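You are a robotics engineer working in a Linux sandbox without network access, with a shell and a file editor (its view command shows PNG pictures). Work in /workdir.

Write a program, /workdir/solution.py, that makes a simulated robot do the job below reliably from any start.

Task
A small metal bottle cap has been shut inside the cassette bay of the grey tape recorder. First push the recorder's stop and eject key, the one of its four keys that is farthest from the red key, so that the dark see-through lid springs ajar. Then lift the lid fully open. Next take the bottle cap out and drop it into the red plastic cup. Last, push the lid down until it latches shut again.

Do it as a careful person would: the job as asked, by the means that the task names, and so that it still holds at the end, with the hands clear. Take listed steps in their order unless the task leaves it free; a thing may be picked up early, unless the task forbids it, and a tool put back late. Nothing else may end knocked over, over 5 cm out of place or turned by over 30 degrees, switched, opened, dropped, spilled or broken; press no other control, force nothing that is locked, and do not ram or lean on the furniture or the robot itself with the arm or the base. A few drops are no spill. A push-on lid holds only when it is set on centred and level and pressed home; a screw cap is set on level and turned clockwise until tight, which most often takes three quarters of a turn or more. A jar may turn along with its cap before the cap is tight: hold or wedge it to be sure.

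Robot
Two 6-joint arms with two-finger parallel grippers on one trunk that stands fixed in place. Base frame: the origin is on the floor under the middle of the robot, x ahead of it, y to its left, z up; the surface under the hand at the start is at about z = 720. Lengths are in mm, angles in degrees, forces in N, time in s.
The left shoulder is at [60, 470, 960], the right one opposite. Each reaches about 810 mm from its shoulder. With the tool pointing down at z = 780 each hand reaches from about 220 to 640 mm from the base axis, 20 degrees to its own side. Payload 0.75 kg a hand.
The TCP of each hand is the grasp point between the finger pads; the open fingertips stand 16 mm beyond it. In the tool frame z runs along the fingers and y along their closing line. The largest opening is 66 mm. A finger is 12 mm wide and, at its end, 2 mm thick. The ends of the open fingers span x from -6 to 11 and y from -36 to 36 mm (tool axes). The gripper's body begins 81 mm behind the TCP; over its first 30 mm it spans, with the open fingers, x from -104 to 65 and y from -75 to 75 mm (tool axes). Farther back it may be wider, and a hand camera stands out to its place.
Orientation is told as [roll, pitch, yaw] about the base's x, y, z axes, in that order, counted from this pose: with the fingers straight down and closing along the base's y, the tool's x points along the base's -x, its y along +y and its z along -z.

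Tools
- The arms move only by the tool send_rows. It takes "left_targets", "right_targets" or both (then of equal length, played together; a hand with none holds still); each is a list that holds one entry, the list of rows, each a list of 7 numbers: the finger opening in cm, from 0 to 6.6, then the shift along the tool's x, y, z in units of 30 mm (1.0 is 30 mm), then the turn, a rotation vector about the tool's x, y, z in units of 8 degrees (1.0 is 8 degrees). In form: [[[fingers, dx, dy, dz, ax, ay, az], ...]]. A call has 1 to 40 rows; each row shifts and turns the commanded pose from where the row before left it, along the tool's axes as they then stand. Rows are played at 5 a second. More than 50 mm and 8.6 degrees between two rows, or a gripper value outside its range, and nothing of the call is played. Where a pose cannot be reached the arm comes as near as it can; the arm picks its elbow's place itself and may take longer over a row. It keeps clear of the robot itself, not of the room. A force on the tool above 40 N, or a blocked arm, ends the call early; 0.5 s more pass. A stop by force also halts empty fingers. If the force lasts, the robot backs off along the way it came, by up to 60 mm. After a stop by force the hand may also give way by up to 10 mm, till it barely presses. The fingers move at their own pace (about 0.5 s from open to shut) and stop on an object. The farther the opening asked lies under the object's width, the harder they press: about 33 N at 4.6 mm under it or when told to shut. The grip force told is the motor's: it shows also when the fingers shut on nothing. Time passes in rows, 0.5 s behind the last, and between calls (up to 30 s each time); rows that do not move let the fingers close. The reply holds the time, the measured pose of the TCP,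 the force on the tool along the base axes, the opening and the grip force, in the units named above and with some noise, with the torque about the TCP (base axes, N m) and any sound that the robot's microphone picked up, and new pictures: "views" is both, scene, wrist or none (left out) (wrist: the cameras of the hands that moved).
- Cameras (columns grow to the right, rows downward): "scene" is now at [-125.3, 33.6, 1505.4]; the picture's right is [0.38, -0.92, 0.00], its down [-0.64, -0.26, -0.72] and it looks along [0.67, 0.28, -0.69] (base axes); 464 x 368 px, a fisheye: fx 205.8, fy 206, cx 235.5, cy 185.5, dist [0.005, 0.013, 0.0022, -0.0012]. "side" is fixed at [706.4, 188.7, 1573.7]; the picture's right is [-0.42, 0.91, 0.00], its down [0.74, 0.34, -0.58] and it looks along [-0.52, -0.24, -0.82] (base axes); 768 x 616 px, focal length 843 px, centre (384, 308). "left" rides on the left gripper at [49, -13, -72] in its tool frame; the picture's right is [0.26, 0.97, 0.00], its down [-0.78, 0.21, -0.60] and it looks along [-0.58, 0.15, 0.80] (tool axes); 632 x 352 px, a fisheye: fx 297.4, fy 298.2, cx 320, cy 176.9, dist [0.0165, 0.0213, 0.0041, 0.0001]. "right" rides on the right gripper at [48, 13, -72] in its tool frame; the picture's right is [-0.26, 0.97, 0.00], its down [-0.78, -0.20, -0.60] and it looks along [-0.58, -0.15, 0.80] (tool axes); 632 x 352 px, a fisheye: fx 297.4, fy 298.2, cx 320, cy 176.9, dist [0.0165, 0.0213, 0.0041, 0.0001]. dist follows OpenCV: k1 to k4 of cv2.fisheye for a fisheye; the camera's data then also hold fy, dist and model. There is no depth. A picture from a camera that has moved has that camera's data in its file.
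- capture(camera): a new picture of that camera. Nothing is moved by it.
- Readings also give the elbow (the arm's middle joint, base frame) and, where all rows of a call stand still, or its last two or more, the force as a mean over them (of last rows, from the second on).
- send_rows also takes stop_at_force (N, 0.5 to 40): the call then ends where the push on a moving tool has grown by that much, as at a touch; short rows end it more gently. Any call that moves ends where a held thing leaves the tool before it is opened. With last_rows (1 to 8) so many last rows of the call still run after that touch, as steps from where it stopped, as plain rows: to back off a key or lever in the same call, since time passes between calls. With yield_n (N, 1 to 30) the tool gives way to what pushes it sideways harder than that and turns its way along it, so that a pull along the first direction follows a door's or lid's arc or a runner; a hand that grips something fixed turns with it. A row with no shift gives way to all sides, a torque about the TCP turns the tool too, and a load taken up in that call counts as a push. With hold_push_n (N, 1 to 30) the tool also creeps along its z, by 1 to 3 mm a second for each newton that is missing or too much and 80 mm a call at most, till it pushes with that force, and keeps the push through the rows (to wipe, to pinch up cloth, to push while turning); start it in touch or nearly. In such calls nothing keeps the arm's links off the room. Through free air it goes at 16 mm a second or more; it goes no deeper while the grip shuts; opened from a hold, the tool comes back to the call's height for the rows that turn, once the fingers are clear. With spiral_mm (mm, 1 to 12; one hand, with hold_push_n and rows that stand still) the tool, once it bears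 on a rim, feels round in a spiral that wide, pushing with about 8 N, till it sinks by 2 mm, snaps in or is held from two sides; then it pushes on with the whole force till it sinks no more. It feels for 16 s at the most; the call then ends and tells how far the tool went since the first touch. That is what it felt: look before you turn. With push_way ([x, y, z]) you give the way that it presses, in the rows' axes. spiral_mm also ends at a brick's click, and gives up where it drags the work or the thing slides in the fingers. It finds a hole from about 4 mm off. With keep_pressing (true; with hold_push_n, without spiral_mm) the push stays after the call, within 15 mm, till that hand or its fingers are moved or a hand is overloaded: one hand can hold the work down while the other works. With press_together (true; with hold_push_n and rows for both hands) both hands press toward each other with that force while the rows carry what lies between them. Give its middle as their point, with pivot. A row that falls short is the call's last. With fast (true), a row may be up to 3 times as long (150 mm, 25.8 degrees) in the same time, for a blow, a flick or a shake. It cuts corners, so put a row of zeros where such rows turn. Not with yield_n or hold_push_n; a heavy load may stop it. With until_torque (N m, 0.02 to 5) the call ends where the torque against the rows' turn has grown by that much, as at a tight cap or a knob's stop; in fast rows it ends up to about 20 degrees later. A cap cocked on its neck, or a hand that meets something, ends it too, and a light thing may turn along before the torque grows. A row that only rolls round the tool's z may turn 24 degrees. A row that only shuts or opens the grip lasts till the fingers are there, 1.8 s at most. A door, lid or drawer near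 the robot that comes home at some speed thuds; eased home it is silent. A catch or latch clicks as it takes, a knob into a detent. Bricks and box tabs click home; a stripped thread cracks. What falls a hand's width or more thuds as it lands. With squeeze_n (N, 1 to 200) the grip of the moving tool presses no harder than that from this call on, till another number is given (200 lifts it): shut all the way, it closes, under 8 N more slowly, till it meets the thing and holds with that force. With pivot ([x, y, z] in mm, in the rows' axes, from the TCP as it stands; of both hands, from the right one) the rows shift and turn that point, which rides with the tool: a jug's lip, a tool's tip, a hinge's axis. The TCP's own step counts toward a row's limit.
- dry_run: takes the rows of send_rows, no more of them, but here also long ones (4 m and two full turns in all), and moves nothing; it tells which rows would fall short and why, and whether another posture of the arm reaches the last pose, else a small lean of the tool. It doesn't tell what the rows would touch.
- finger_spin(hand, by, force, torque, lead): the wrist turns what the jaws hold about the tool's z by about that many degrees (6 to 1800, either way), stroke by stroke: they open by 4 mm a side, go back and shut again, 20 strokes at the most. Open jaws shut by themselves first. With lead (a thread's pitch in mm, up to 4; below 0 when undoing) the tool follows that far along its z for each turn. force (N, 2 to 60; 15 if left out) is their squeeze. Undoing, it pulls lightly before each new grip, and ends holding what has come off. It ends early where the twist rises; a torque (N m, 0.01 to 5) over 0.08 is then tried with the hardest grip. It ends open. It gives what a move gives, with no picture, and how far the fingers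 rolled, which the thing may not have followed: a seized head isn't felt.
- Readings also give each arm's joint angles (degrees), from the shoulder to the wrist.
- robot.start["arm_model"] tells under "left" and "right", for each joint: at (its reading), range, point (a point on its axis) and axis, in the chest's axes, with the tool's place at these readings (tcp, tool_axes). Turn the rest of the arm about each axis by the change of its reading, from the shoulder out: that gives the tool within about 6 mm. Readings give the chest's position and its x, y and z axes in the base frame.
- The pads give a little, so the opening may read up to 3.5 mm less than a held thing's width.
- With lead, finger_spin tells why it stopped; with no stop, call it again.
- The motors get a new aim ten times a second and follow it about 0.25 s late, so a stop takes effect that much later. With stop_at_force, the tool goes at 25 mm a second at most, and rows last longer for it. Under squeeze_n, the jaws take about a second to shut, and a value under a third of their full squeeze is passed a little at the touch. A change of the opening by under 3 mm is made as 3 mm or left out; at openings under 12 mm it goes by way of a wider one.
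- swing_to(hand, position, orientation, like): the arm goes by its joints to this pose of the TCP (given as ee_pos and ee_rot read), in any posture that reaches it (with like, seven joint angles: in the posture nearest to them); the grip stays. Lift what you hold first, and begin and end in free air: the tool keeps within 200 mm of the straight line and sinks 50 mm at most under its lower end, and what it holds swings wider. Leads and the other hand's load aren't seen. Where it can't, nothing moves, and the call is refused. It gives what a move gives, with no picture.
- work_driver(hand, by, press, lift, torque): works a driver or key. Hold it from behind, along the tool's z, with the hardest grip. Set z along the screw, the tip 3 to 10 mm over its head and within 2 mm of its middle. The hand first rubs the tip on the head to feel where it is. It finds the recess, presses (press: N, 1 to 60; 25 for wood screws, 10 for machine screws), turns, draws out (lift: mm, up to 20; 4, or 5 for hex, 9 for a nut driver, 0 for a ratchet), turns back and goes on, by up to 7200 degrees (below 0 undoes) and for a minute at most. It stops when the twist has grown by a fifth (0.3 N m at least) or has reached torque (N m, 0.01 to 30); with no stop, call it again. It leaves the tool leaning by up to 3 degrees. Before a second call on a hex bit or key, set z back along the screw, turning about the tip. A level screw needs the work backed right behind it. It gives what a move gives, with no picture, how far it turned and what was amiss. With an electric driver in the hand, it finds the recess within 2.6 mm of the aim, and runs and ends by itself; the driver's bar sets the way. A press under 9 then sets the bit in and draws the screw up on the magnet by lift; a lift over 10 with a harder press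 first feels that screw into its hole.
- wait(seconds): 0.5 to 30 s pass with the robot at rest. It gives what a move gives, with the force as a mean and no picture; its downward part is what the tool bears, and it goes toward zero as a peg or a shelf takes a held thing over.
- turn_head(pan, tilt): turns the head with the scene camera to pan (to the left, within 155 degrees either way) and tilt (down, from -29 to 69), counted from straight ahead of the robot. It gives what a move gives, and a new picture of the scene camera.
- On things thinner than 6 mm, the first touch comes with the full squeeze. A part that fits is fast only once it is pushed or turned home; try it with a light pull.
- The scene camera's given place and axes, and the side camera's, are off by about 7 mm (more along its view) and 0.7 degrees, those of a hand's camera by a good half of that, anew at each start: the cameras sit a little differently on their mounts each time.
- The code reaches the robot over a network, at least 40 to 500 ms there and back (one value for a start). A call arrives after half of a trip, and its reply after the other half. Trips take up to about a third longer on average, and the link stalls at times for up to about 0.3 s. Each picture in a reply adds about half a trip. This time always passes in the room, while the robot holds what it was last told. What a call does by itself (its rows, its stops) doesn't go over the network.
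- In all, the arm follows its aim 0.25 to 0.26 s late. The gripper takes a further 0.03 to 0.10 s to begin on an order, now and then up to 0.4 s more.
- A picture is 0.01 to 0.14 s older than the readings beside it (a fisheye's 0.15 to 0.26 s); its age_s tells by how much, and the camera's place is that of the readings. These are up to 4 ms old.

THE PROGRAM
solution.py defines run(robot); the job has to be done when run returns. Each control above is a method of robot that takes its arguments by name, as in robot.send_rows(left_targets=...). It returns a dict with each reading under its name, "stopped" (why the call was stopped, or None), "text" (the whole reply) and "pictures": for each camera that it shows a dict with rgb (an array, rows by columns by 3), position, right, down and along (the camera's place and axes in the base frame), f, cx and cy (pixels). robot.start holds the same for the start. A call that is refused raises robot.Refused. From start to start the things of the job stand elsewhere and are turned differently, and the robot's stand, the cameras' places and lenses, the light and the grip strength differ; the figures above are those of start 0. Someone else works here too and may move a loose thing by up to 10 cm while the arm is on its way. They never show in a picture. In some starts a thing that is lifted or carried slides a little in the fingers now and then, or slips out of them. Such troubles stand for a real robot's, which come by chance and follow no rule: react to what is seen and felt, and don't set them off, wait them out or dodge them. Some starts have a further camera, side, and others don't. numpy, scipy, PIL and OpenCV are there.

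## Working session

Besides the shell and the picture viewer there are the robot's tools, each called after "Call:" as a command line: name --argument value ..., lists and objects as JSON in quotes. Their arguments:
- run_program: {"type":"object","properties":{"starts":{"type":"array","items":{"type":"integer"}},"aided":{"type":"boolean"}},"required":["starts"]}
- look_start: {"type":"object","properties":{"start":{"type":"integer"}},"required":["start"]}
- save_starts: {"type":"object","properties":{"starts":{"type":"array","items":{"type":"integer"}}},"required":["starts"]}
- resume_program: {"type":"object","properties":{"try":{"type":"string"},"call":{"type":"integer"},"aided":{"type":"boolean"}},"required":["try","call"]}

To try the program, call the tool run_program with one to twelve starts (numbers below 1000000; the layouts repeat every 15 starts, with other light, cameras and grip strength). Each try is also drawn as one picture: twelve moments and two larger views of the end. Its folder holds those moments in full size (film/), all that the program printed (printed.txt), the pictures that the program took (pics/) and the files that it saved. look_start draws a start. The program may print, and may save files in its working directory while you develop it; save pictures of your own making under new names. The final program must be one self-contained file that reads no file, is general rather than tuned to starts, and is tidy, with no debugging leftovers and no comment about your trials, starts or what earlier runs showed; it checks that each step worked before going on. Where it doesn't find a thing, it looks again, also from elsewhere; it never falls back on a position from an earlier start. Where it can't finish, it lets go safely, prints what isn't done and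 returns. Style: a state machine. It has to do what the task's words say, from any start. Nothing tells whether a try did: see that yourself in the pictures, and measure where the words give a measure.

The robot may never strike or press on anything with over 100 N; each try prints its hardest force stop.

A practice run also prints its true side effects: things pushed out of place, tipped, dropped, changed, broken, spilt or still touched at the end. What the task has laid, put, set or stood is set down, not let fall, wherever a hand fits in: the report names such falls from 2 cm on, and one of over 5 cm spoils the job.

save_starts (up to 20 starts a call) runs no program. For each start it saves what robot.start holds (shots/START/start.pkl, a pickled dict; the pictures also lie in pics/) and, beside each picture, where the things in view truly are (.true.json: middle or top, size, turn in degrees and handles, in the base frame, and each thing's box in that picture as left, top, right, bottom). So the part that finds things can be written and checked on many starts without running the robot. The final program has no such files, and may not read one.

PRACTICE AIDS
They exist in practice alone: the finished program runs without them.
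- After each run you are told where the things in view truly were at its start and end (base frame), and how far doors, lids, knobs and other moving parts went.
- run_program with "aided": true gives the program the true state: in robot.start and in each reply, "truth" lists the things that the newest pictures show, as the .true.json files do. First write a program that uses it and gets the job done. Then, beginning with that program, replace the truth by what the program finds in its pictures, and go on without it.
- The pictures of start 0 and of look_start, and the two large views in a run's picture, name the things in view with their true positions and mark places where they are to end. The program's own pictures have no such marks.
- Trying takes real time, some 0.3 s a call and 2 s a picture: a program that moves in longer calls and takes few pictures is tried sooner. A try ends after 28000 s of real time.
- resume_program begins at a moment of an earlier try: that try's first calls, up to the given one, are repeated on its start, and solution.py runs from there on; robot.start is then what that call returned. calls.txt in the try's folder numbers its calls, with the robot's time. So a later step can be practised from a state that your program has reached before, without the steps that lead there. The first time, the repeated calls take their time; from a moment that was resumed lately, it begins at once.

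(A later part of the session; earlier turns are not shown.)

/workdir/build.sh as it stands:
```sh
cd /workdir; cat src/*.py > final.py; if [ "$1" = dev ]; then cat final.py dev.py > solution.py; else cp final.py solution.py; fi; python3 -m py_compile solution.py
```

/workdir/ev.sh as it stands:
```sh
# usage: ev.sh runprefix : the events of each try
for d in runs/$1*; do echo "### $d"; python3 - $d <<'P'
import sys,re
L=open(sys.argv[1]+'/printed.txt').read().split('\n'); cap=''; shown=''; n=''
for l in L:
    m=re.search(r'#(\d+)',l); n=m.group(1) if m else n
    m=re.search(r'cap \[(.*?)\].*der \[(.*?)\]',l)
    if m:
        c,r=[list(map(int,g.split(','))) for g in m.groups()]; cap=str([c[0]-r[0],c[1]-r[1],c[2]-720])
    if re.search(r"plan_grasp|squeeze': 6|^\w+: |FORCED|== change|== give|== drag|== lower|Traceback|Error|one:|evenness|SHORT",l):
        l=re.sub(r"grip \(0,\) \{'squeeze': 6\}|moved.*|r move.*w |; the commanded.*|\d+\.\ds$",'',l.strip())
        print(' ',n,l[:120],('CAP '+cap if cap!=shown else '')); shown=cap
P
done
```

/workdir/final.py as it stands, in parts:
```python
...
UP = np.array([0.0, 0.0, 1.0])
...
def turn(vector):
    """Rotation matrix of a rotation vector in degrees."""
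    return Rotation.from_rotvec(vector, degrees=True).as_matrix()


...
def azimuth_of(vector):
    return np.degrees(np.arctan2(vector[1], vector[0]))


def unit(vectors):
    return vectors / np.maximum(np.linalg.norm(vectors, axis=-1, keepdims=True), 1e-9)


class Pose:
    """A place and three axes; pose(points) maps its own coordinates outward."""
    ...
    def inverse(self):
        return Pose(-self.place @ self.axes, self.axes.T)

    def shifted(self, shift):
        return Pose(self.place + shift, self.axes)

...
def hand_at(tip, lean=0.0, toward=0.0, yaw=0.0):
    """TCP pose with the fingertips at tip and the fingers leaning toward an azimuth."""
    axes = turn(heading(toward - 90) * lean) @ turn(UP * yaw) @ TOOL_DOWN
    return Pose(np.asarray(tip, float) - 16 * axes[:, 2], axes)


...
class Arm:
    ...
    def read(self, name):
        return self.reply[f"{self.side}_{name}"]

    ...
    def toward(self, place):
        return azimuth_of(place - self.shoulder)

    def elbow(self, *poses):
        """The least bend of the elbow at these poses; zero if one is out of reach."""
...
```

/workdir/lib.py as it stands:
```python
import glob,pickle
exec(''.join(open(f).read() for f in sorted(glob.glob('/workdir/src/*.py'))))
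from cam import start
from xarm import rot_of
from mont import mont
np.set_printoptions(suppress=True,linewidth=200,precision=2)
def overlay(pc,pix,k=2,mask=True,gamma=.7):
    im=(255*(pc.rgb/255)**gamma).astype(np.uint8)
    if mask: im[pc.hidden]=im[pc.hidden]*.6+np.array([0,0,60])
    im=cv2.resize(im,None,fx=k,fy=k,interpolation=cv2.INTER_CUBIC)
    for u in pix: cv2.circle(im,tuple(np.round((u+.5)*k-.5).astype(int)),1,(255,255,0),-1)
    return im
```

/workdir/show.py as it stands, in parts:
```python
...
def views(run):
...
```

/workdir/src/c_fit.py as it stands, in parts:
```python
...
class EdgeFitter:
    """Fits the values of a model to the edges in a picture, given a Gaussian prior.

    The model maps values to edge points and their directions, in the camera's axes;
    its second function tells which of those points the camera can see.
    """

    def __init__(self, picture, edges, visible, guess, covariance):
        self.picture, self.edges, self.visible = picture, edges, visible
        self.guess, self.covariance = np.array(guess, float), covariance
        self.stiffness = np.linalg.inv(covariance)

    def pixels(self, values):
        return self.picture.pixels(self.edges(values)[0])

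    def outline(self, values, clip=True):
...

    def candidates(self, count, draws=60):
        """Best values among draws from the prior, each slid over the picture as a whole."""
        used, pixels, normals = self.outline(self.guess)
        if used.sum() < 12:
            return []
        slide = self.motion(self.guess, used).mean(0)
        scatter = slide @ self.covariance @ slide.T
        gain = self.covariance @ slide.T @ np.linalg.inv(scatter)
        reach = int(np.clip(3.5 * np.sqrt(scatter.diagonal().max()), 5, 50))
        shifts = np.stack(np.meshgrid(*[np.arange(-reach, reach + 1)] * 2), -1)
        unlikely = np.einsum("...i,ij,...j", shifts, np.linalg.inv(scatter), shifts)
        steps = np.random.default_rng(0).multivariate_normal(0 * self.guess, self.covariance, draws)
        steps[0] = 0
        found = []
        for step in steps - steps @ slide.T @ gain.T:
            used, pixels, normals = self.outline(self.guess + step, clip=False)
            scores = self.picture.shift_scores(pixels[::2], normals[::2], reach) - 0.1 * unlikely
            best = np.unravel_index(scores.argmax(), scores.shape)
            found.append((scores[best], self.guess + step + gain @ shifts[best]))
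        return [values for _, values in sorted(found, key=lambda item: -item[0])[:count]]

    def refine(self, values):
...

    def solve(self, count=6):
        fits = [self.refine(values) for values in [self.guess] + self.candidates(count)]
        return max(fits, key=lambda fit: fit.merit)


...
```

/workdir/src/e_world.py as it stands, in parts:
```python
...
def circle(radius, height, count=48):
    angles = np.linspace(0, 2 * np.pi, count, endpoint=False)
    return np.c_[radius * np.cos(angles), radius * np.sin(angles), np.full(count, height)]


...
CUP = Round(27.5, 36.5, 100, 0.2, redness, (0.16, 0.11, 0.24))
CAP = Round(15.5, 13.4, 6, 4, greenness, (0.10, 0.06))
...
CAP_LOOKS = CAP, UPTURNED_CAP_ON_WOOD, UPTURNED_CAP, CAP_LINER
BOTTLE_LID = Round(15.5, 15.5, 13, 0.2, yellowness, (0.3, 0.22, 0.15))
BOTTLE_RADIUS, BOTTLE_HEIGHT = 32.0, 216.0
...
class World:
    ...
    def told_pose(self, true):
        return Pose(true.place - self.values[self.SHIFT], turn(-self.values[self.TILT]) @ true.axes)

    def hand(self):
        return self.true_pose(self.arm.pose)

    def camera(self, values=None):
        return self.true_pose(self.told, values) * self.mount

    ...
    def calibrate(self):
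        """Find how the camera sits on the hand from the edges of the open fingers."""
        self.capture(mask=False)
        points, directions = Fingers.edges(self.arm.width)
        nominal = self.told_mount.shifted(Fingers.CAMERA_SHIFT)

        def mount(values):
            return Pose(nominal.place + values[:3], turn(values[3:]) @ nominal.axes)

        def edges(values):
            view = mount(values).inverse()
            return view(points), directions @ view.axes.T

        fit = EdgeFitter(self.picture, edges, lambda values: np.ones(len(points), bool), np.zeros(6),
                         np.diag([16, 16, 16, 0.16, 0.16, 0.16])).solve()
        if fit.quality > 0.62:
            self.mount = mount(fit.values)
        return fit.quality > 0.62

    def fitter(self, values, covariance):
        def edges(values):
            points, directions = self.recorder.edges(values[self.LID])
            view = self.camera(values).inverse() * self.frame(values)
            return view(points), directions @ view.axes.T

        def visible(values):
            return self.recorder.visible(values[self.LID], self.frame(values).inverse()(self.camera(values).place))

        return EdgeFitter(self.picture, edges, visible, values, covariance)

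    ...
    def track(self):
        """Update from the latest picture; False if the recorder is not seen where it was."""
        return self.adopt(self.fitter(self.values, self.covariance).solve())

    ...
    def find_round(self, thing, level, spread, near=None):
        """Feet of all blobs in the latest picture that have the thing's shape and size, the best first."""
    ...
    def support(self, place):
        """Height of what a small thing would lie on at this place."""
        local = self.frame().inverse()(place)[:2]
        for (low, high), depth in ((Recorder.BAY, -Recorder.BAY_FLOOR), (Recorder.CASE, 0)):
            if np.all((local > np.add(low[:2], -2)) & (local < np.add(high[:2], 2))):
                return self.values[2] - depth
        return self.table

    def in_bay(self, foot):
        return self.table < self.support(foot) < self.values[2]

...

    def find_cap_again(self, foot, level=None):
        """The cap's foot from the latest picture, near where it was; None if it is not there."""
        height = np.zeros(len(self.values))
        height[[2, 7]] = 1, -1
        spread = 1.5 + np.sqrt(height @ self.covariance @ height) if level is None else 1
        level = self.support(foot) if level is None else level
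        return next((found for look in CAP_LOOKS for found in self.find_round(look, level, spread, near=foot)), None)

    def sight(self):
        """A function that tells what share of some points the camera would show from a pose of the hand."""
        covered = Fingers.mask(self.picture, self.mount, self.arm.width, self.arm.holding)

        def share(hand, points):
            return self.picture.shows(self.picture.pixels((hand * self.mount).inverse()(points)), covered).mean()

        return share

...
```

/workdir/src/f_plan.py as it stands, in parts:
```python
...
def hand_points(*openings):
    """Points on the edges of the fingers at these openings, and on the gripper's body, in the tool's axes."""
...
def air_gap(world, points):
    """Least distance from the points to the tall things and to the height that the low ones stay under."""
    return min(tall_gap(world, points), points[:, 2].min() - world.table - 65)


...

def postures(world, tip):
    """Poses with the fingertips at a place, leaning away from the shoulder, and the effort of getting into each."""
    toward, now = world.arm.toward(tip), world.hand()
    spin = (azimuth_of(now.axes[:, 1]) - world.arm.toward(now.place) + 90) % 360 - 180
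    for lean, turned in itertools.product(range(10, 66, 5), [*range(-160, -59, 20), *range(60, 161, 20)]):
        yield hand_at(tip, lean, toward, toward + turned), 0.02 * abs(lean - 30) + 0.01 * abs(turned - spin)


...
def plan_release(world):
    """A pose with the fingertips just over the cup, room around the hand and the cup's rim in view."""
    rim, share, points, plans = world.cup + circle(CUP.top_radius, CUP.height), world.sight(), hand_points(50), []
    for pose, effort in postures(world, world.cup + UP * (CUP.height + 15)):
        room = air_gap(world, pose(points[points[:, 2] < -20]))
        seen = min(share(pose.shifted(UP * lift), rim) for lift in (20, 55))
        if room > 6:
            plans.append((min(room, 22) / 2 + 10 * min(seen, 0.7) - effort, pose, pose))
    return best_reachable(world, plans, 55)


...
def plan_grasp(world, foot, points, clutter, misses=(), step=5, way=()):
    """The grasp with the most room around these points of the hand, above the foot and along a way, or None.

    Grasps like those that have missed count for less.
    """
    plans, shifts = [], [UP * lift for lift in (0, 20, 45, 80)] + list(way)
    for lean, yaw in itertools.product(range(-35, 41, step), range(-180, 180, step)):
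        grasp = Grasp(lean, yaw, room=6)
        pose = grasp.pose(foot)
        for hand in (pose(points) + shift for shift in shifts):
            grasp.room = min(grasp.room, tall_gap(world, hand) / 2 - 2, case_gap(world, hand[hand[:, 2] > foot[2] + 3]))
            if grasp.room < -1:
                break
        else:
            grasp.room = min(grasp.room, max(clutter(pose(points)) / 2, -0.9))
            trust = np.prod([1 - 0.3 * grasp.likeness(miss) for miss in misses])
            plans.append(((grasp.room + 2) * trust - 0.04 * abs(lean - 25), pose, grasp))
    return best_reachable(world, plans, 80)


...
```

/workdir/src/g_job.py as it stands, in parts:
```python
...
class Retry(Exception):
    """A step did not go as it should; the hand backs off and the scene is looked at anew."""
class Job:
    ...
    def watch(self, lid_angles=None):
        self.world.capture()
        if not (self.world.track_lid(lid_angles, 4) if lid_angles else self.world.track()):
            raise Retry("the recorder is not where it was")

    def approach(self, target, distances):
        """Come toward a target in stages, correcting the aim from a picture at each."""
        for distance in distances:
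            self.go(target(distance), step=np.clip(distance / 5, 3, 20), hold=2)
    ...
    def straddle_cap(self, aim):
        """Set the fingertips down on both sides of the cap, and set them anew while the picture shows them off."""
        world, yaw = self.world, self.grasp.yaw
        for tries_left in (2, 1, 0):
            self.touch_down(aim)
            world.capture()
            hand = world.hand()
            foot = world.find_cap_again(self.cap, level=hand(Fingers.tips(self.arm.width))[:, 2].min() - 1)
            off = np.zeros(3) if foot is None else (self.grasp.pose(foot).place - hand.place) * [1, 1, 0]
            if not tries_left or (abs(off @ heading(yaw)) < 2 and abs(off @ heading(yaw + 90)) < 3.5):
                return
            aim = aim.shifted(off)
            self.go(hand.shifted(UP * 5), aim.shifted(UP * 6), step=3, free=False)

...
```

```bash
cd /workdir && python3 - <<'E'
p='src/c_fit.py'; s=open(p).read()
s=s.replace('''    The model maps values to edge points and their directions, in the camera's axes;
    its second function tells which of those points the camera can see.
    """

    def __init__(self, picture, edges, visible, guess, covariance):''','''    The function edges maps values to edge points and their directions, in the camera's axes;
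    the function visible tells which of those points the camera can see.
    """

    def __init__(self, picture, edges, guess, covariance, visible=lambda values: True):''')
s=s.replace("def candidates(self, count, draws=60):","def candidates(self, count, draws):")
s=s.replace('''    def solve(self, count=6):
        fits = [self.refine(values) for values in [self.guess] + self.candidates(count)]''','''    def solve(self, count=6, draws=60):
        fits = [self.refine(values) for values in [self.guess] + self.candidates(count, draws)]''')
open(p,'w').write(s)
p='src/e_world.py'; s=open(p).read()
s=s.replace('''        fit = EdgeFitter(self.picture, edges, lambda values: np.ones(len(points), bool), np.zeros(6),
                         np.diag([16, 16, 16, 0.16, 0.16, 0.16])).solve()''','''        fit = EdgeFitter(self.picture, edges, np.zeros(6), np.diag([16, 16, 16, 0.16, 0.16, 0.16])).solve()''')
s=s.replace("return EdgeFitter(self.picture, edges, visible, values, covariance)","return EdgeFitter(self.picture, edges, values, covariance, visible)")
a=s.index("    def find_cap_again("); b=s.index("    def sight(self)")
s=s[:a]+'''    def find_rim(self, foot, spread):
        """The foot of an upturned cap near this place, by the edge of its rim, as a list of one or none."""
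        view, rim = self.camera().inverse(), circle(CAP_RIM, CAP.height, 96)

        def edges(values):
            rise = CAP_RIM * np.sin(np.radians(np.hypot(*values[3:])))
            pose = view * Pose(values[:3] + UP * rise, turn([*values[3:], 0]))
            return pose(rim), unit(np.cross(UP, rim)) @ pose.axes.T

        fit = EdgeFitter(self.picture, edges, [*foot, 0, 0], np.diag(np.square([5, 5, spread, 16, 16]))).solve(8, 200)
        return [fit.values[:3]] if fit.quality > 0.5 and fit.seen > 40 else []

    def find_cap_again(self, foot, reach, level=None):
        """The cap's foot from the latest picture, within reach of where it was; None if it is not there."""
        height = np.zeros(len(self.values))
        height[[2, 7]] = 1, -1
        spread = 1.5 + np.sqrt(height @ self.covariance @ height) if level is None else 1
        level = self.support(foot) if level is None else level
        feet = self.find_round(CAP, level, spread, near=foot) or self.find_rim([*foot[:2], level], spread)
        return next((found for found in feet if np.linalg.norm(found - foot) < reach), None)

'''+s[b:]
s=s.replace("BOTTLE_LID = Round","CAP_RIM = 15.7\nBOTTLE_LID = Round")
open(p,'w').write(s)
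p='src/g_job.py'; s=open(p).read()
s=s.replace('''            world.track()
            foot = world.find_cap_again(self.cap)
            if foot is not None:
                self.cap = foot
            elif 20 < height < 40:
                raise Retry("the cap is not where it was")''','''            recorder_seen = world.track()
            foot = world.find_cap_again(self.cap, 5 + height / 3)
            if foot is not None:
                self.cap = foot
            elif height > 20 and not recorder_seen:
                raise Retry("the cap is not where it was")''')
s=s.replace("world.find_cap_again(self.cap, level=hand(","world.find_cap_again(self.cap, 14, level=hand(")
open(p,'w').write(s)
p='src/f_plan.py'; s=open(p).read()
s=s.replace('''    plans, shifts = [], [UP * lift for lift in (0, 20, 45, 80)] + list(way)
''','''    plans, shifts = [], [UP * lift for lift in (0, 20, 45, 80)] + list(way)
    best_lean, lean_cost = (25, 0.04) if world.in_bay(foot) else (10, 0.15)
''').replace("0.04 * abs(lean - 25), pose, grasp","lean_cost * abs(lean - best_lean), pose, grasp")
s=s.replace('''def postures(world, tip):
    """Poses with the fingertips at a place, leaning away from the shoulder, and the effort of getting into each."""''','''def postures(world, tip, veers=(0,)):
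    """Poses with the fingertips at a place, leaning about away from the shoulder, and the effort that each takes."""''')
s=s.replace('''    for lean, turned in itertools.product(range(10, 66, 5), [*range(-160, -59, 20), *range(60, 161, 20)]):
        yield hand_at(tip, lean, toward, toward + turned), 0.02 * abs(lean - 30) + 0.01 * abs(turned - spin)''','''    for lean, veer, turned in itertools.product(range(10, 66, 5), veers, [*range(-160, -59, 20), *range(60, 161, 20)]):
        effort = 0.02 * (abs(lean - 30) + abs(veer)) + 0.01 * abs(turned - spin)
        yield hand_at(tip, lean, toward + veer, toward + turned), effort''')
s=s.replace("postures(world, world.cup + UP * (CUP.height + 15)):","postures(world, world.cup + UP * (CUP.height + 15), range(-90, 91, 30)):")
open(p,'w').write(s)
E
cat > t44.py <<'E'
from show import *
import time
def d(W,p): return 'None' if p is None else 'lean %.0f veer %.0f turned %.0f el %d room %.0f'%(np.degrees(np.arccos(-p.axes[2,2])),(azimuth_of(p.axes[:,2])-W.arm.toward(p.place)+180)%360-180,(azimuth_of(p.axes[:,1])-W.arm.toward(p.place)+90)%360-180,W.arm.elbow(W.told_pose(p.shifted(UP*55))),air_gap(W,p(hand_points(50)[hand_points(50)[:,2]<-20])))
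LAY=[(440,-130,311,112),(490,-180,321,56),(440,-130,363,100),(490,-130,435,133),(440,-130,377,128),(490,-130,348,132),(490,-130,347,119),(440,-180,299,54),(440,-130,331,91),(440,-130,358,113),(440,-130,370,97),(440,-180,397,71),(490,-180,421,73),(440,-80,392,119),(490,-180,352,54)]
Ws={}
for e,W in views('021_start9'):
    if W.cup is not None: Ws[W.arm.side]=copy.copy(W)
for L in LAY:
    o=str(L)
    for side,W in Ws.items():
        W.values=np.array([L[0],L[1],772,0,100,0,0,0,0,0,0.]); W.cup=np.array([L[2],L[3],720.]); W.bottle=np.array([L[0]-120,L[1]+350,720.])
        t=time.time(); o+=' | %s %-44s %.1fs'%(side[0],d(W,plan_release(W)),time.time()-t)
    print(o)
E
python3 t44.py
```

```text
(440, -130, 311, 112) | r lean 30 veer 0 turned -56 el 65 room 33      1.2s | l lean 20 veer 61 turned 80 el 101 room 22     1.3s
(490, -180, 321, 56) | r lean 30 veer 0 turned -56 el 82 room 33      1.2s | l lean 20 veer 30 turned 59 el 96 room 22      1.2s
(440, -130, 363, 100) | r lean 30 veer 0 turned -56 el 60 room 33      1.2s | l lean 20 veer 61 turned 99 el 90 room 26      1.2s
(490, -130, 435, 133) | r lean 45 veer 0 turned -76 el 54 room 23      1.2s | l lean 30 veer 91 turned -63 el 69 room 23     1.2s
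(440, -130, 377, 128) | r lean 35 veer 0 turned -55 el 54 room 30      1.5s | l lean 30 veer 91 turned -62 el 82 room 23     1.2s
(490, -130, 348, 132) | r lean 35 veer 0 turned -55 el 58 room 30      1.2s | l lean 35 veer 61 turned 116 el 105 room 23    1.2s
(490, -130, 347, 119) | r lean 30 veer 0 turned -56 el 56 room 33      1.2s | l lean 35 veer 61 turned 116 el 103 room 22    1.4s
(440, -180, 299, 54) | r lean 30 veer 0 turned -56 el 85 room 33      2.2s | l lean 15 veer 60 turned 80 el 87 room 23      2.5s
(440, -130, 331, 91) | r lean 30 veer 0 turned -56 el 69 room 33      2.4s | l lean 15 veer 60 turned 99 el 91 room 23      1.4s
(440, -130, 358, 113) | r lean 30 veer 0 turned -56 el 56 room 33      1.5s | l lean 15 veer 91 turned 100 el 83 room 22     1.4s
(440, -130, 370, 97) | r lean 30 veer 0 turned -56 el 60 room 33      1.3s | l lean 25 veer 61 turned 98 el 91 room 28      1.7s
(440, -180, 397, 71) | r lean 30 veer 0 turned -56 el 64 room 33      1.2s | l lean 30 veer -91 turned 63 el 62 room 33     1.2s
(490, -180, 421, 73) | r lean 30 veer 0 turned -56 el 57 room 30      1.2s | l lean 30 veer 91 turned -63 el 56 room 26     1.3s
(440, -80, 392, 119) | r lean 35 veer 0 turned -55 el 54 room 28      1.9s | l lean 15 veer 0 turned 59 el 95 room 28       1.3s
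(490, -180, 352, 54) | r lean 30 veer 0 turned -56 el 78 room 33      1.3s | l lean 15 veer 60 turned 80 el 79 room 28      1.0s
```

```bash
cd /workdir && sh build.sh dev; sed 's/NDROPS/3/' exp3.py | grep -v "_fcup\|find_cup" >> solution.py; python3 -m py_compile solution.py; tail -5 solution.py
```

```text
    for f in range(0, len(rows), 40): arm.reply = arm.robot.send_rows(**{arm.side + '_targets': [rows[f:f + 40]]})
    arm.grip(0); print('FORCED DROP at', world.frame().inverse()(world.hand().place), '%d/%d' % (k, len(path)))
    self.check_move(True)
    return self.drop_cap
drop_cap.__name__ = 'drop_cap'; Job.drop_cap = drop_cap
```

Call:
run_program --starts '[9,3,13,7]' --aided true

```text
start 9: the program ran to its end; ended at 646 s after 241 calls; force stops 0; side effects: none; picture: runs/022_start9/film.png
truly, at the start (base frame, mm): tape stop and eject button middle [532.0, -79.0, 777.0], slid to -0.0 (shut 0.0, open 4.0); cassette lid middle [466.0, -130.0, 775.0], turned to -0.0 degrees (shut 0.0, open 100.0); plastic cup middle [358.0, 113.0, 770.0], turned -39.0 degrees; lid middle [320.0, 220.0, 930.0], turned 90.0 degrees; water bottle middle [320.0, 220.0, 826.0], turned 90.0 degrees; recorder plug middle [310.0, -10.0, 754.0], turned 90.0 degrees; recorder cord middle [426.0, 3.0, 733.0]; tape recorder middle [440.0, -130.0, 746.0], turned 90.0 degrees; tape record button middle [532.0, -181.0, 777.0], slid to -0.0 (shut 0.0, open 4.0); tape play button middle [532.0, -147.0, 777.0], slid to -0.0 (shut 0.0, open 4.0); tape rewind button middle [532.0, -113.0, 777.0], slid to -0.0 (shut 0.0, open 4.0); headphones middle [466.0, -385.0, 758.0], turned -90.0 degrees
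truly, at the end (base frame, mm): tape stop and eject button middle [530.0, -78.0, 777.0], slid to -0.0 (shut 0.0, open 4.0); cassette lid middle [465.0, -129.0, 775.0], turned to 0.3 degrees (shut 0.0, open 100.0); bottle cap middle [351.0, 131.0, 727.0], turned 8.0 degrees; plastic cup middle [350.0, 121.0, 770.0], turned -29.0 degrees; lid middle [320.0, 220.0, 930.0], turned 90.0 degrees; tape rewind button middle [530.0, -112.0, 777.0], slid to -0.0 (shut 0.0, open 4.0); tape play button middle [530.0, -146.0, 777.0], slid to -0.0 (shut 0.0, open 4.0); tape record button middle [530.0, -180.0, 777.0], slid to -0.0 (shut 0.0, open 4.0); tape recorder middle [438.0, -129.0, 746.0], turned 90.0 degrees; recorder plug middle [310.0, -10.0, 754.0], turned 90.0 degrees; recorder cord middle [425.0, 3.0, 733.0]; water bottle middle [320.0, 220.0, 826.0], turned 90.0 degrees; headphones middle [466.0, -385.0, 758.0], turned -90.0 degrees; cassette middle [690.0, -110.0, 725.0], turned 81.0 degrees; cassette middle [665.0, -250.0, 725.0], turned 107.0 degrees; record cleaning mat middle [600.0, 135.0, 721.0], turned 90.0 degrees
truly, parts that move: tape stop and eject button slides from 0 (shut) to 4 (open) mm: -0 at the start, -0 to 4 on the way, -0 at the end; cassette lid turns from 0 (shut) to 100 (open) degrees: -0 at the start, -0 to 100 on the way, 0.3 at the end; tape record button slides from 0 (shut) to 4 (open) mm: -0 at the start, -0 to -0 on the way, -0 at the end; tape play button slides from 0 (shut) to 4 (open) mm: -0 at the start, -0 to -0 on the way, -0 at the end; tape rewind button slides from 0 (shut) to 4 (open) mm: -0 at the start, -0 to -0 on the way, -0 at the end
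                                                                                                                                                                                                                                                                                                                                                                                                                                                                                                                                                                                                                                                                                                                                                                                                                                                                                                                                                                                                                                                                                                                                                                                                                                                                                                                                                                                                                                                                                                                                                                                                                                                                                                                                                                                                                                                                                                                                                                                                                                                                                                                                                                                                                    
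change_hands find_recorder find_cup press_key open_lid find_cap plan_pick take_cap back_off find_recorder find_cap change_hands find_cap plan_pick drag_cap back_off find_cap plan_pick take_cap back_off find_cap plan_pick take_cap back_off find_cap plan_pick take_cap back_off find_cap plan_pick take_cap drop_cap check_cup change_hands find_recorder close_lid finish

start 3: the program ran to its end; ended at 161 s after 72 calls; force stops 0; side effects: none; picture: runs/022_start3/film.png
truly, at the start (base frame, mm): tape stop and eject button middle [582.0, -79.0, 777.0], slid to -0.0 (shut 0.0, open 4.0); cassette lid middle [516.0, -130.0, 775.0], turned to -0.0 degrees (shut 0.0, open 100.0); plastic cup middle [435.0, 133.0, 770.0], turned -88.0 degrees; lid middle [370.0, 220.0, 930.0], turned 90.0 degrees; water bottle middle [370.0, 220.0, 826.0], turned 90.0 degrees; recorder plug middle [360.0, -10.0, 754.0], turned 90.0 degrees; tape recorder middle [490.0, -130.0, 746.0], turned 90.0 degrees; recorder cord middle [476.0, 2.0, 733.0]; tape play button middle [582.0, -147.0, 777.0], slid to -0.0 (shut 0.0, open 4.0); tape record button middle [582.0, -181.0, 777.0], slid to -0.0 (shut 0.0, open 4.0); tape rewind button middle [582.0, -113.0, 777.0], slid to -0.0 (shut 0.0, open 4.0); headphones middle [516.0, -385.0, 758.0], turned -90.0 degrees; flight case plug middle [360.0, -500.0, 754.0], turned 90.0 degrees; record cleaning mat middle [650.0, 135.0, 721.0], turned 90.0 degrees
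truly, at the end (base frame, mm): tape stop and eject button middle [582.0, -79.0, 777.0], slid to -0.0 (shut 0.0, open 4.0); cassette lid middle [461.0, -130.0, 820.0], turned to 100.0 degrees (shut 0.0, open 100.0); bottle cap middle [513.0, -160.0, 762.0], turned 39.0 degrees; plastic cup middle [435.0, 133.0, 770.0], turned -88.0 degrees; lid middle [370.0, 220.0, 930.0], turned 90.0 degrees; tape record button middle [582.0, -181.0, 777.0], slid to -0.0 (shut 0.0, open 4.0); tape play button middle [582.0, -147.0, 777.0], slid to -0.0 (shut 0.0, open 4.0); headphones middle [516.0, -385.0, 758.0], turned -90.0 degrees; tape rewind button middle [582.0, -113.0, 777.0], slid to -0.0 (shut 0.0, open 4.0); tape recorder middle [490.0, -130.0, 746.0], turned 90.0 degrees; cassette middle [715.0, -250.0, 725.0], turned 107.0 degrees; water bottle middle [370.0, 220.0, 826.0], turned 90.0 degrees; sponge middle [730.0, -400.0, 736.0]; flight case plug middle [360.0, -500.0, 754.0], turned 90.0 degrees; recorder cord middle [475.0, 2.0, 733.0]; recorder plug middle [360.0, -10.0, 754.0], turned 90.0 degrees
truly, parts that move: tape stop and eject button slides from 0 (shut) to 4 (open) mm: -0 at the start, -0 to 3.4 on the way, -0 at the end; cassette lid turns from 0 (shut) to 100 (open) degrees: -0 at the start, -0 to 100 on the way, 100 at the end; tape play button slides from 0 (shut) to 4 (open) mm: -0 at the start, -0 to -0 on the way, -0 at the end; tape record button slides from 0 (shut) to 4 (open) mm: -0 at the start, -0 to -0 on the way, -0 at the end; tape rewind button slides from 0 (shut) to 4 (open) mm: -0 at the start, -0 to -0 on the way, -0 at the end
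                                                                                                                                                                                                                                                                                                                                                                                                                                                                                                                                                                                                                                                                                                                                                                                                                                                                                                                                                                                                                                                                                                                                                                                                                                                                                                                                                                                                                                                                                                                                                                                                                                                                                                                                                                                                                                                                                                                                                                                                                                                                                                                                                                                                                                                                                                                                                                   
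change_hands find_recorder find_cup press_key open_lid find_cap plan_pick take_cap back_off back_off back_off back_off back_off back_off back_off back_off back_off back_off back_off back_off back_off back_off give_up finish

start 13: the program ran to its end; ended at 861 s after 316 calls; force stops 0; side effects: none; picture: runs/022_start13/film.png
truly, at the start (base frame, mm): tape stop and eject button middle [532.0, -29.0, 777.0], slid to -0.0 (shut 0.0, open 4.0); cassette lid middle [466.0, -80.0, 775.0], turned to -0.0 degrees (shut 0.0, open 100.0); plastic cup middle [392.0, 119.0, 770.0], turned 86.0 degrees; lid middle [320.0, 270.0, 930.0], turned 90.0 degrees; tape record button middle [532.0, -131.0, 777.0], slid to -0.0 (shut 0.0, open 4.0); tape recorder middle [440.0, -80.0, 746.0], turned 90.0 degrees; tape play button middle [532.0, -97.0, 777.0], slid to -0.0 (shut 0.0, open 4.0); headphones middle [466.0, -335.0, 758.0], turned -90.0 degrees; recorder plug middle [310.0, 40.0, 754.0], turned 90.0 degrees; tape rewind button middle [532.0, -63.0, 777.0], slid to -0.0 (shut 0.0, open 4.0); water bottle middle [320.0, 270.0, 826.0], turned 90.0 degrees; recorder cord middle [426.0, 52.0, 733.0]; flight case plug middle [310.0, -450.0, 754.0], turned 90.0 degrees; cassette middle [665.0, -200.0, 725.0], turned 107.0 degrees; flight case cord middle [428.0, -517.0, 735.0]; cassette middle [690.0, -60.0, 725.0], turned 81.0 degrees
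truly, at the end (base frame, mm): tape stop and eject button middle [531.0, -28.0, 777.0], slid to -0.0 (shut 0.0, open 4.0); cassette lid middle [466.0, -79.0, 775.0], turned to -0.0 degrees (shut 0.0, open 100.0); bottle cap middle [411.0, 80.0, 730.0], turned 7.0 degrees; plastic cup middle [392.0, 119.0, 770.0], turned 86.0 degrees; lid middle [320.0, 270.0, 930.0], turned 90.0 degrees; tape rewind button middle [531.0, -62.0, 777.0], slid to -0.0 (shut 0.0, open 4.0); tape play button middle [531.0, -96.0, 777.0], slid to -0.0 (shut 0.0, open 4.0); tape record button middle [531.0, -130.0, 777.0], slid to -0.0 (shut 0.0, open 4.0); tape recorder middle [439.0, -79.0, 746.0], turned 90.0 degrees; recorder plug middle [310.0, 40.0, 754.0], turned 90.0 degrees; recorder cord middle [425.0, 53.0, 733.0]; water bottle middle [320.0, 270.0, 826.0], turned 90.0 degrees; headphones middle [466.0, -335.0, 758.0], turned -90.0 degrees; cassette middle [690.0, -60.0, 725.0], turned 81.0 degrees; cassette middle [665.0, -200.0, 725.0], turned 107.0 degrees; record cleaning mat middle [600.0, 185.0, 721.0], turned 90.0 degrees
truly, parts that move: tape stop and eject button slides from 0 (shut) to 4 (open) mm: -0 at the start, -0 to 3.1 on the way, -0 at the end; cassette lid turns from 0 (shut) to 100 (open) degrees: -0 at the start, -0 to 100 on the way, -0 at the end; tape record button slides from 0 (shut) to 4 (open) mm: -0 at the start, -0 to -0 on the way, -0 at the end; tape play button slides from 0 (shut) to 4 (open) mm: -0 at the start, -0 to -0 on the way, -0 at the end; tape rewind button slides from 0 (shut) to 4 (open) mm: -0 at the start, -0 to -0 on the way, -0 at the end; first speed button slides from 0 (shut) to 2 (open) mm: -0 at the start, -0 to -0 on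 the way, -0 at the end; first reverse button slides from 0 (shut) to 2 (open) mm: -0 at the start, -0 to -0 on the way, -0 at the end; first start button slides from 0 (shut) to 2 (open) mm: -0 at the start, -0 to -0 on the way, -0 at the end
                                                                                                                                                                                                                                                                                                                                                                                                                                                                                                                                                                                                                                                                                                                                                                                                                                                                                                                                                                                                                                                                                                                                                                                                                                                                                                                                                                                                                                                                                                                                                                                                                                                                                                                                                                                                                                                                                                                                                                                                                                                                                                                                                                                                                  
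change_hands find_recorder find_cup press_key open_lid find_cap plan_pick take_cap back_off find_recorder find_cap plan_pick drag_cap back_off find_recorder find_cap plan_pick drag_cap find_cap plan_pick take_cap back_off find_recorder find_cap change_hands find_cap change_hands find_recorder find_cap change_hands find_cap change_hands find_recorder close_lid finish

start 7: the program ran to its end; ended at 271 s after 99 calls; force stops 0; side effects: none; picture: runs/022_start7/film.png
truly, at the start (base frame, mm): tape stop and eject button middle [532.0, -129.0, 777.0], slid to -0.0 (shut 0.0, open 4.0); cassette lid middle [466.0, -180.0, 775.0], turned to -0.0 degrees (shut 0.0, open 100.0); plastic cup middle [299.0, 54.0, 770.0], turned 1.0 degrees; lid middle [320.0, 170.0, 930.0], turned 90.0 degrees; water bottle middle [320.0, 170.0, 826.0], turned 90.0 degrees; recorder plug middle [310.0, -60.0, 754.0], turned 90.0 degrees; recorder cord middle [426.0, -48.0, 733.0]; tape record button middle [532.0, -231.0, 777.0], slid to -0.0 (shut 0.0, open 4.0); tape recorder middle [440.0, -180.0, 746.0], turned 90.0 degrees; tape play button middle [532.0, -197.0, 777.0], slid to -0.0 (shut 0.0, open 4.0); headphones middle [466.0, -435.0, 758.0], turned -90.0 degrees; tape rewind button middle [532.0, -163.0, 777.0], slid to -0.0 (shut 0.0, open 4.0); record cleaning mat middle [600.0, 85.0, 721.0], turned 90.0 degrees; flight case plug middle [310.0, -550.0, 754.0], turned 90.0 degrees; cassette middle [665.0, -300.0, 725.0], turned 107.0 degrees
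truly, at the end (base frame, mm): tape stop and eject button middle [532.0, -129.0, 777.0], slid to -0.0 (shut 0.0, open 4.0); cassette lid middle [411.0, -180.0, 820.0], turned to 100.0 degrees (shut 0.0, open 100.0); bottle cap middle [462.0, -137.0, 757.0], turned 64.0 degrees; plastic cup middle [299.0, 54.0, 770.0], turned 1.0 degrees; tape play button middle [532.0, -197.0, 777.0], slid to -0.0 (shut 0.0, open 4.0); tape record button middle [532.0, -231.0, 777.0], slid to -0.0 (shut 0.0, open 4.0); tape rewind button middle [532.0, -163.0, 777.0], slid to -0.0 (shut 0.0, open 4.0); tape recorder middle [440.0, -180.0, 746.0], turned 90.0 degrees; lid middle [320.0, 170.0, 930.0], turned 90.0 degrees; recorder cord middle [426.0, -48.0, 733.0]; recorder plug middle [310.0, -60.0, 754.0], turned 90.0 degrees; headphones middle [466.0, -435.0, 758.0], turned -90.0 degrees; cassette middle [665.0, -300.0, 725.0], turned 107.0 degrees; cassette middle [690.0, -160.0, 725.0], turned 81.0 degrees; water bottle middle [320.0, 170.0, 826.0], turned 90.0 degrees; sponge middle [680.0, -450.0, 736.0]
truly, parts that move: tape stop and eject button slides from 0 (shut) to 4 (open) mm: -0 at the start, -0 to 4 on the way, -0 at the end; cassette lid turns from 0 (shut) to 100 (open) degrees: -0 at the start, -0 to 100 on the way, 100 at the end; tape record button slides from 0 (shut) to 4 (open) mm: -0 at the start, -0 to -0 on the way, -0 at the end; tape play button slides from 0 (shut) to 4 (open) mm: -0 at the start, -0 to -0 on the way, -0 at the end; tape rewind button slides from 0 (shut) to 4 (open) mm: -0 at the start, -0 to -0 on the way, -0 at the end
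                                                                                                                                                                                                                                                                                                                                                                                                                                                                                                                                                                                                                                                                                                                                                                                                                                                                                                                                                                                                                                                                                                                                                                                                                                                                                                                                                                                                                                                                                                                                                                                                                                                                                                                                                                                                                                                                                                                                                                                                                                                                                                                                                                                                                                                                                                                         
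change_hands find_recorder find_cup press_key open_lid find_cap plan_pick take_cap back_off find_recorder find_cap plan_pick take_cap back_off back_off back_off back_off back_off back_off back_off back_off back_off back_off back_off back_off back_off give_up finish
```

```bash
cd /workdir && sh ev.sh 022 | uniq -f1 | cut -c1-170; grep -A8 "squeeze': 6" runs/022_start3/printed.txt | cut -c1-260 | head -12
```

```text
### runs/022_start13
   == change_hands 
  39 plan_grasp r [ 17.5  -0.  -18. ] lid 101 (35, 125, 1.2)  CAP [18, 0, 37]
  52 #52  w 29.4 F 4.8  
  56 FORCED DROP at [-27.7 123.6 146.1] 6/12 
  56 drop_cap: the cap has left the fingers 
  65 plan_grasp r [ -1.6  39.2 -18. ] lid 101 None  CAP [0, 36, 37]
  65 plan_grasp drag (Grasp(lean=10, yaw=170, room=np.float64(0.7214507225137936)), 6, array([18,  0,  0]))  
  65 == drag_cap 
  75 drag_cap: out of reach 
  84 plan_grasp r [ -0.1  39.7 -18. ] lid 101 None  CAP [2, 38, 37]
  84 plan_grasp drag (Grasp(lean=10, yaw=170, room=np.float64(0.7055980830330668)), 6, array([  0, -18,   0]))  
  84 == drag_cap 
  98 plan_grasp r [ -0.8  33.1 -18. ] lid 100 (10, 175, -0.8)  CAP [3, 35, 37]
  112 #112  w 29.3 F 5.3  CAP [3, 34, 37]
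  116 FORCED DROP at [-46.1 196.3 159. ] 8/11 
  116 drop_cap: the cap has left the fingers 
  130 cup evenness 0.84 [391.6 114.4 719.8] CAP [-28, 159, 10]
  132 cup evenness 0.76 [391.5 115.5 719.8] 
  162 == change_hands 
  172 cup evenness 0.74 [395.8 122.  719.4] 
  174 cup evenness 0.77 [396.5 120.5 719.4] 
  204 == change_hands 
  219 cup evenness 0.65 [389.2 115.2 719.3] 
  221 cup evenness 0.73 [386.5 115.1 719.3] 
  255 == change_hands 
  265 cup evenness 0.75 [392.4 121.  719.2] 
  267 cup evenness 0.71 [392.8 119.4 719.2] 
  299 == change_hands 
  316 Not done: the cap is not in the cup. 
### runs/022_start3
   == change_hands 
  39 plan_grasp r [ 17.7  -0.6 -18. ] lid 101 (35, 125, 0.6)  CAP [18, 0, 37]
  52 #52  w 29.3 F 5.9  
  56 FORCED DROP at [ -0.9  31.6 144.9] 8/14 
  56 drop_cap: the cap has left the fingers 
  58 back_off: out of reach 
  71 == give_up 
  72 finish: out of reach 
  72 Not done: the cap is not in the cup and the lid is not latched. 
### runs/022_start7
   == change_hands 
  39 plan_grasp r [ 17.7  -2.1 -18. ] lid 102 (30, 130, 1.1)  CAP [18, 0, 37]
  52 #52  w 29.5 F 6.4  
  56 FORCED DROP at [-21.   80.7 149.5] 4/15 
  56 drop_cap: the cap has left the fingers 
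  65 plan_grasp r [ 10.3  11.1 -18. ] lid 101 (20, -160, 4.7)  CAP [10, 11, 43]
  80 #80  w 29.2 F 4.6  
  84 FORCED DROP at [-32.5 102.  123.2] 7/12 
  84 drop_cap: the cap has left the fingers 
  86 #86 t247 30.0   SHORT 
  86 back_off: a move was stopped 
  87 back_off: out of reach 
  98 == give_up 
  99 finish: out of reach 
  99 Not done: the cap is not in the cup and the lid is not latched. 
### runs/022_start9
   == change_hands 
  39 plan_grasp r [ 17.3  -0.  -18. ] lid 101 (25, 135, 1.5)  CAP [18, 0, 37]
  53 #53  w 29.2 F 6.1  
  57 FORCED DROP at [-85.3 236.9 161. ] 11/14 
  57 drop_cap: the cap has left the fingers 
  72 cup evenness 0.70 [361.8  99.4 720.8] CAP [-41, 206, 3]
  74 cup evenness 0.69 [361.2 101.8 720.8] 
  104 == change_hands 
  114 cup evenness 0.60 [359.8 112.1 719.5] 
  116 cup evenness 0.69 [359.9 110.5 719.5] 
  120 plan_grasp l [-43.2 207.  -52. ] lid 100 None  
  120 plan_grasp l [-43.2 207.  -52. ] lid 20 None  
  120 plan_grasp drag (Grasp(lean=-35, yaw=25, room=np.float64(-0.5013052288545623)), 6, array([  9, -18,   0]))  
  120 == drag_cap 
  124 drag_cap: the cap is not where it was 
  131 plan_grasp l [-41.4 204.  -52. ] lid 100 (15, 145, -0.0)  
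  131 plan_grasp l [-41.4 204.  -52. ] lid 20 (15, 145, -0.0)  
  145 #145  w 29.0 F 5.5  
  149 FORCED DROP at [-76.3 235.6 131.8] 3/8 
  149 drop_cap: the cap has left the fingers 
  156 plan_grasp l [-30.2 219.3 -52. ] lid 100 (20, 160, 3.4)  CAP [-30, 221, 3]
  160 take_cap: the cap is not where it was CAP [-38, 306, 3]
  167 cup evenness 0.64 [352.5 114.9 719.4] 
  169 cup evenness 0.67 [351.3 114.7 719.4] 
  176 plan_grasp l [-33.  308.4 -52. ] lid 100 (25, -145, 6.0)  
  189 #189  w 30.0 F 5.4  
  193 FORCED DROP at [-30.4 303.4 173.2] 1/14 
  193 drop_cap: the cap has left the fingers 
  200 plan_grasp l [-31.4 301.5 -52. ] lid 100 (25, -145, 5.9)  CAP [-36, 302, 3]
  213 #213  w 29.6 F 6.4  
  224 cup evenness 0.02 [351.4 115.2 719.4] CAP [-87, 260, 7]
  224 == change_hands 
  241 Done: the cap is in the cup and the lid is latched. 
  #52 grip (0,) {'squeeze': 6} w 29.3 F 5.9 moved [0.6 0.9 0. ] 
  #53 t127 r move [ 507.7 -131.4  791.4] err [-1.9 -0.1 -0.4] w 29.3   
  #54 t128 r move [ 507.7 -131.4  851.4] err [-1.1  0.6 -1. ] w 29.3   
  plan_release [441.5 133.3 718.4] None lean 45 turned 104 1.4s
  #56 grip (0,) {} w 0.0 F 25.8 moved [ 0.2  0.  -0.2] 
FORCED DROP at [ -0.9  31.6 144.9] 8/14
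drop_cap: the cap has left the fingers
== back_off
  #57 grip (30,) {} w 30.0 F 0.1 moved [ 0.1  0.1 -0.2] 
```

```bash
cd /workdir && cat > t45.py <<'E'
import pickle,sys,numpy as np
run=sys.argv[1]; L=pickle.load(open(f'runs/{run}/log.pkl','rb'))
for e in L:
    if e['n'] in eval(sys.argv[2]):
        r=e['r']; s=sys.argv[3]; print(e['n'],e['call'],r[s+'_ee_pos'],r[s+'_ee_rot'],r[s+'_joint angles'],[ (k,v) for k,v in r.items() if 'reach' in k], r['stopped'])
print(L[0]['r']['arm_model']['right']['range'])
E
python3 t45.py 022_start3 "range(54,59)" right; python3 t45.py 022_start7 "range(80,88)" right; python3 t45.py 022_start13 "range(70,77)" right; grep -n "#6[5-9] \|#7[0-6] " runs/022_start13/printed.txt | cut -c1-150; python3 show.py 022_start13 128,130,134,136,170,172,217,219 1 2
```

```text
54 send_rows [506.6, -130.8, 850.4] [2.3, -35.7, 122.2] [25.4, 54.8, 0.0, 49.1, 35.2, 84.9, -103.6] [] None
55 send_rows [484.6, -95.7, 919.5] [-7.9, -25.2, 129.4] [32.6, 42.1, 0.0, 56.3, 26.4, 77.5, -100.0] [] stopped in row 6 (right hand): the held thing left the tool; the commanded pose is now the measured one
56 send_rows [484.8, -95.7, 919.3] [-7.9, -25.1, 129.4] [32.6, 42.1, 0.0, 56.3, 26.4, 77.4, -100.0] [] None
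57 send_rows [484.9, -95.6, 919.1] [-8.0, -25.1, 129.5] [32.6, 42.1, 0.0, 56.4, 26.4, 77.3, -100.1] [] None
58 send_rows [511.9, -259.6, 988.7] [29.0, -36.0, 99.1] [12.4, 55.7, 0.0, 24.6, 41.0, 124.5, -79.9] [] None
[[-175.0, 175.0], [-104.0, 70.0], [0.0, 0.0], [2.0, 178.0], [-175.0, 175.0], [-105.0, 126.0], [-175.0, 175.0]]
80 send_rows [445.6, -166.0, 771.2] [-0.6, -18.8, -158.6] [36.1, 54.7, 0.0, 59.7, 5.3, 83.6, -166.7] [] None
81 send_rows [447.2, -170.7, 797.6] [-0.1, -18.9, -159.5] [35.7, 51.9, 0.0, 60.0, 5.0, 86.3, -166.0] [] None
82 send_rows [445.4, -169.8, 857.9] [-0.3, -18.8, -159.5] [35.8, 46.8, 0.0, 57.7, 5.2, 93.6, -165.2] [] None
83 send_rows [401.9, -78.3, 894.1] [-0.2, -7.3, -157.7] [47.6, 42.4, 0.0, 57.0, 3.3, 87.1, -155.1] [] stopped in row 5 (right hand): the held thing left the tool; the commanded pose is now the measured one
84 send_rows [401.9, -78.2, 894.3] [-0.2, -7.3, -157.7] [47.6, 42.4, 0.0, 56.9, 3.3, 87.1, -155.1] [] None
85 send_rows [402.0, -78.2, 894.4] [-0.2, -7.3, -157.7] [47.6, 42.4, 0.0, 56.9, 3.3, 87.1, -155.1] [] None
86 send_rows [478.9, -199.2, 970.6] [5.8, -20.5, -161.8] [33.1, 55.2, 0.0, 20.3, -0.6, 125.6, -166.4] [('right hand out of reach, approached as far as the arm can', 'row 12 (row 12: joint 5 at its end (1 is at the shoulder); short by 14.0 mm and 1.0 degrees)')] None
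87 send_rows [478.7, -199.4, 972.0] [5.8, -20.4, -161.8] [33.1, 55.3, 0.0, 20.0, -0.6, 125.9, -166.5] [] None
[[-175.0, 175.0], [-104.0, 70.0], [0.0, 0.0], [2.0, 178.0], [-175.0, 175.0], [-105.0, 126.0], [-175.0, 175.0]]
70 send_rows [439.7, -48.0, 804.1] [-2.3, -12.5, 168.3] [44.0, 60.1, 0.0, 41.1, 11.6, 84.1, -125.9] [] None
99:  #65 look  LID 100.0 cap [440, -44, 757] cup [392, 119, 770] der [440, -80, 746]
106:  #66 t192 r move [409.5 -74.8 891.9] err [-0.8  1.3 -1.6] w 0.0   
107:  #67 t194 r move [439.3 -41.1 852.5] err [-0.6 -0.6 -0.2] w 0.0   
108:  #68 t196 r move [439.3 -41.1 817.5] err [ 0.2  1.8 -0.4] w 0.0   
109:  #69 look  LID 100.0 cap [440, -44, 757] cup [392, 119, 770] der [440, -80, 746]
111:  #70 t198 r move [437.4 -46.8 799.8] err [ 2.3 -1.2  4.3] w 0.0   
112:  #71 look  LID 100.0 cap [440, -44, 757] cup [392, 119, 770] der [440, -80, 746]
114:  #72 t201 r move [437.1 -47.  786.9] err [-1.8 -0.7 -1.2] w 0.0   
115:  #73 look  LID 100.0 cap [440, -44, 757] cup [392, 119, 770] der [440, -80, 746]
117:  #74 t204 r move [437.  -46.1 778.3] err [-1.3 -0.6  2.3] w 0.0   
118:  #75 t206 r move [437.1 -46.1 775.8] err [-1.1 -0.4  4.4] w 0.0   
121:  #76 grip (30,) {} w 29.3 F 0.1 moved [ 0.8 -1.1  0.5] Traceback (most recent call last):
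  File "/workdir/t45.py", line 5, in <module>
    r=e['r']; s=sys.argv[3]; print(e['n'],e['call'],r[s+'_ee_pos'],r[s+'_ee_rot'],r[s+'_joint angles'],[ (k,v) for k,v in r.items() if 'reach' in k], r['stopped'])
                                                    ~^^^^^^^^^^^^^
KeyError: 'right_ee_pos'
```

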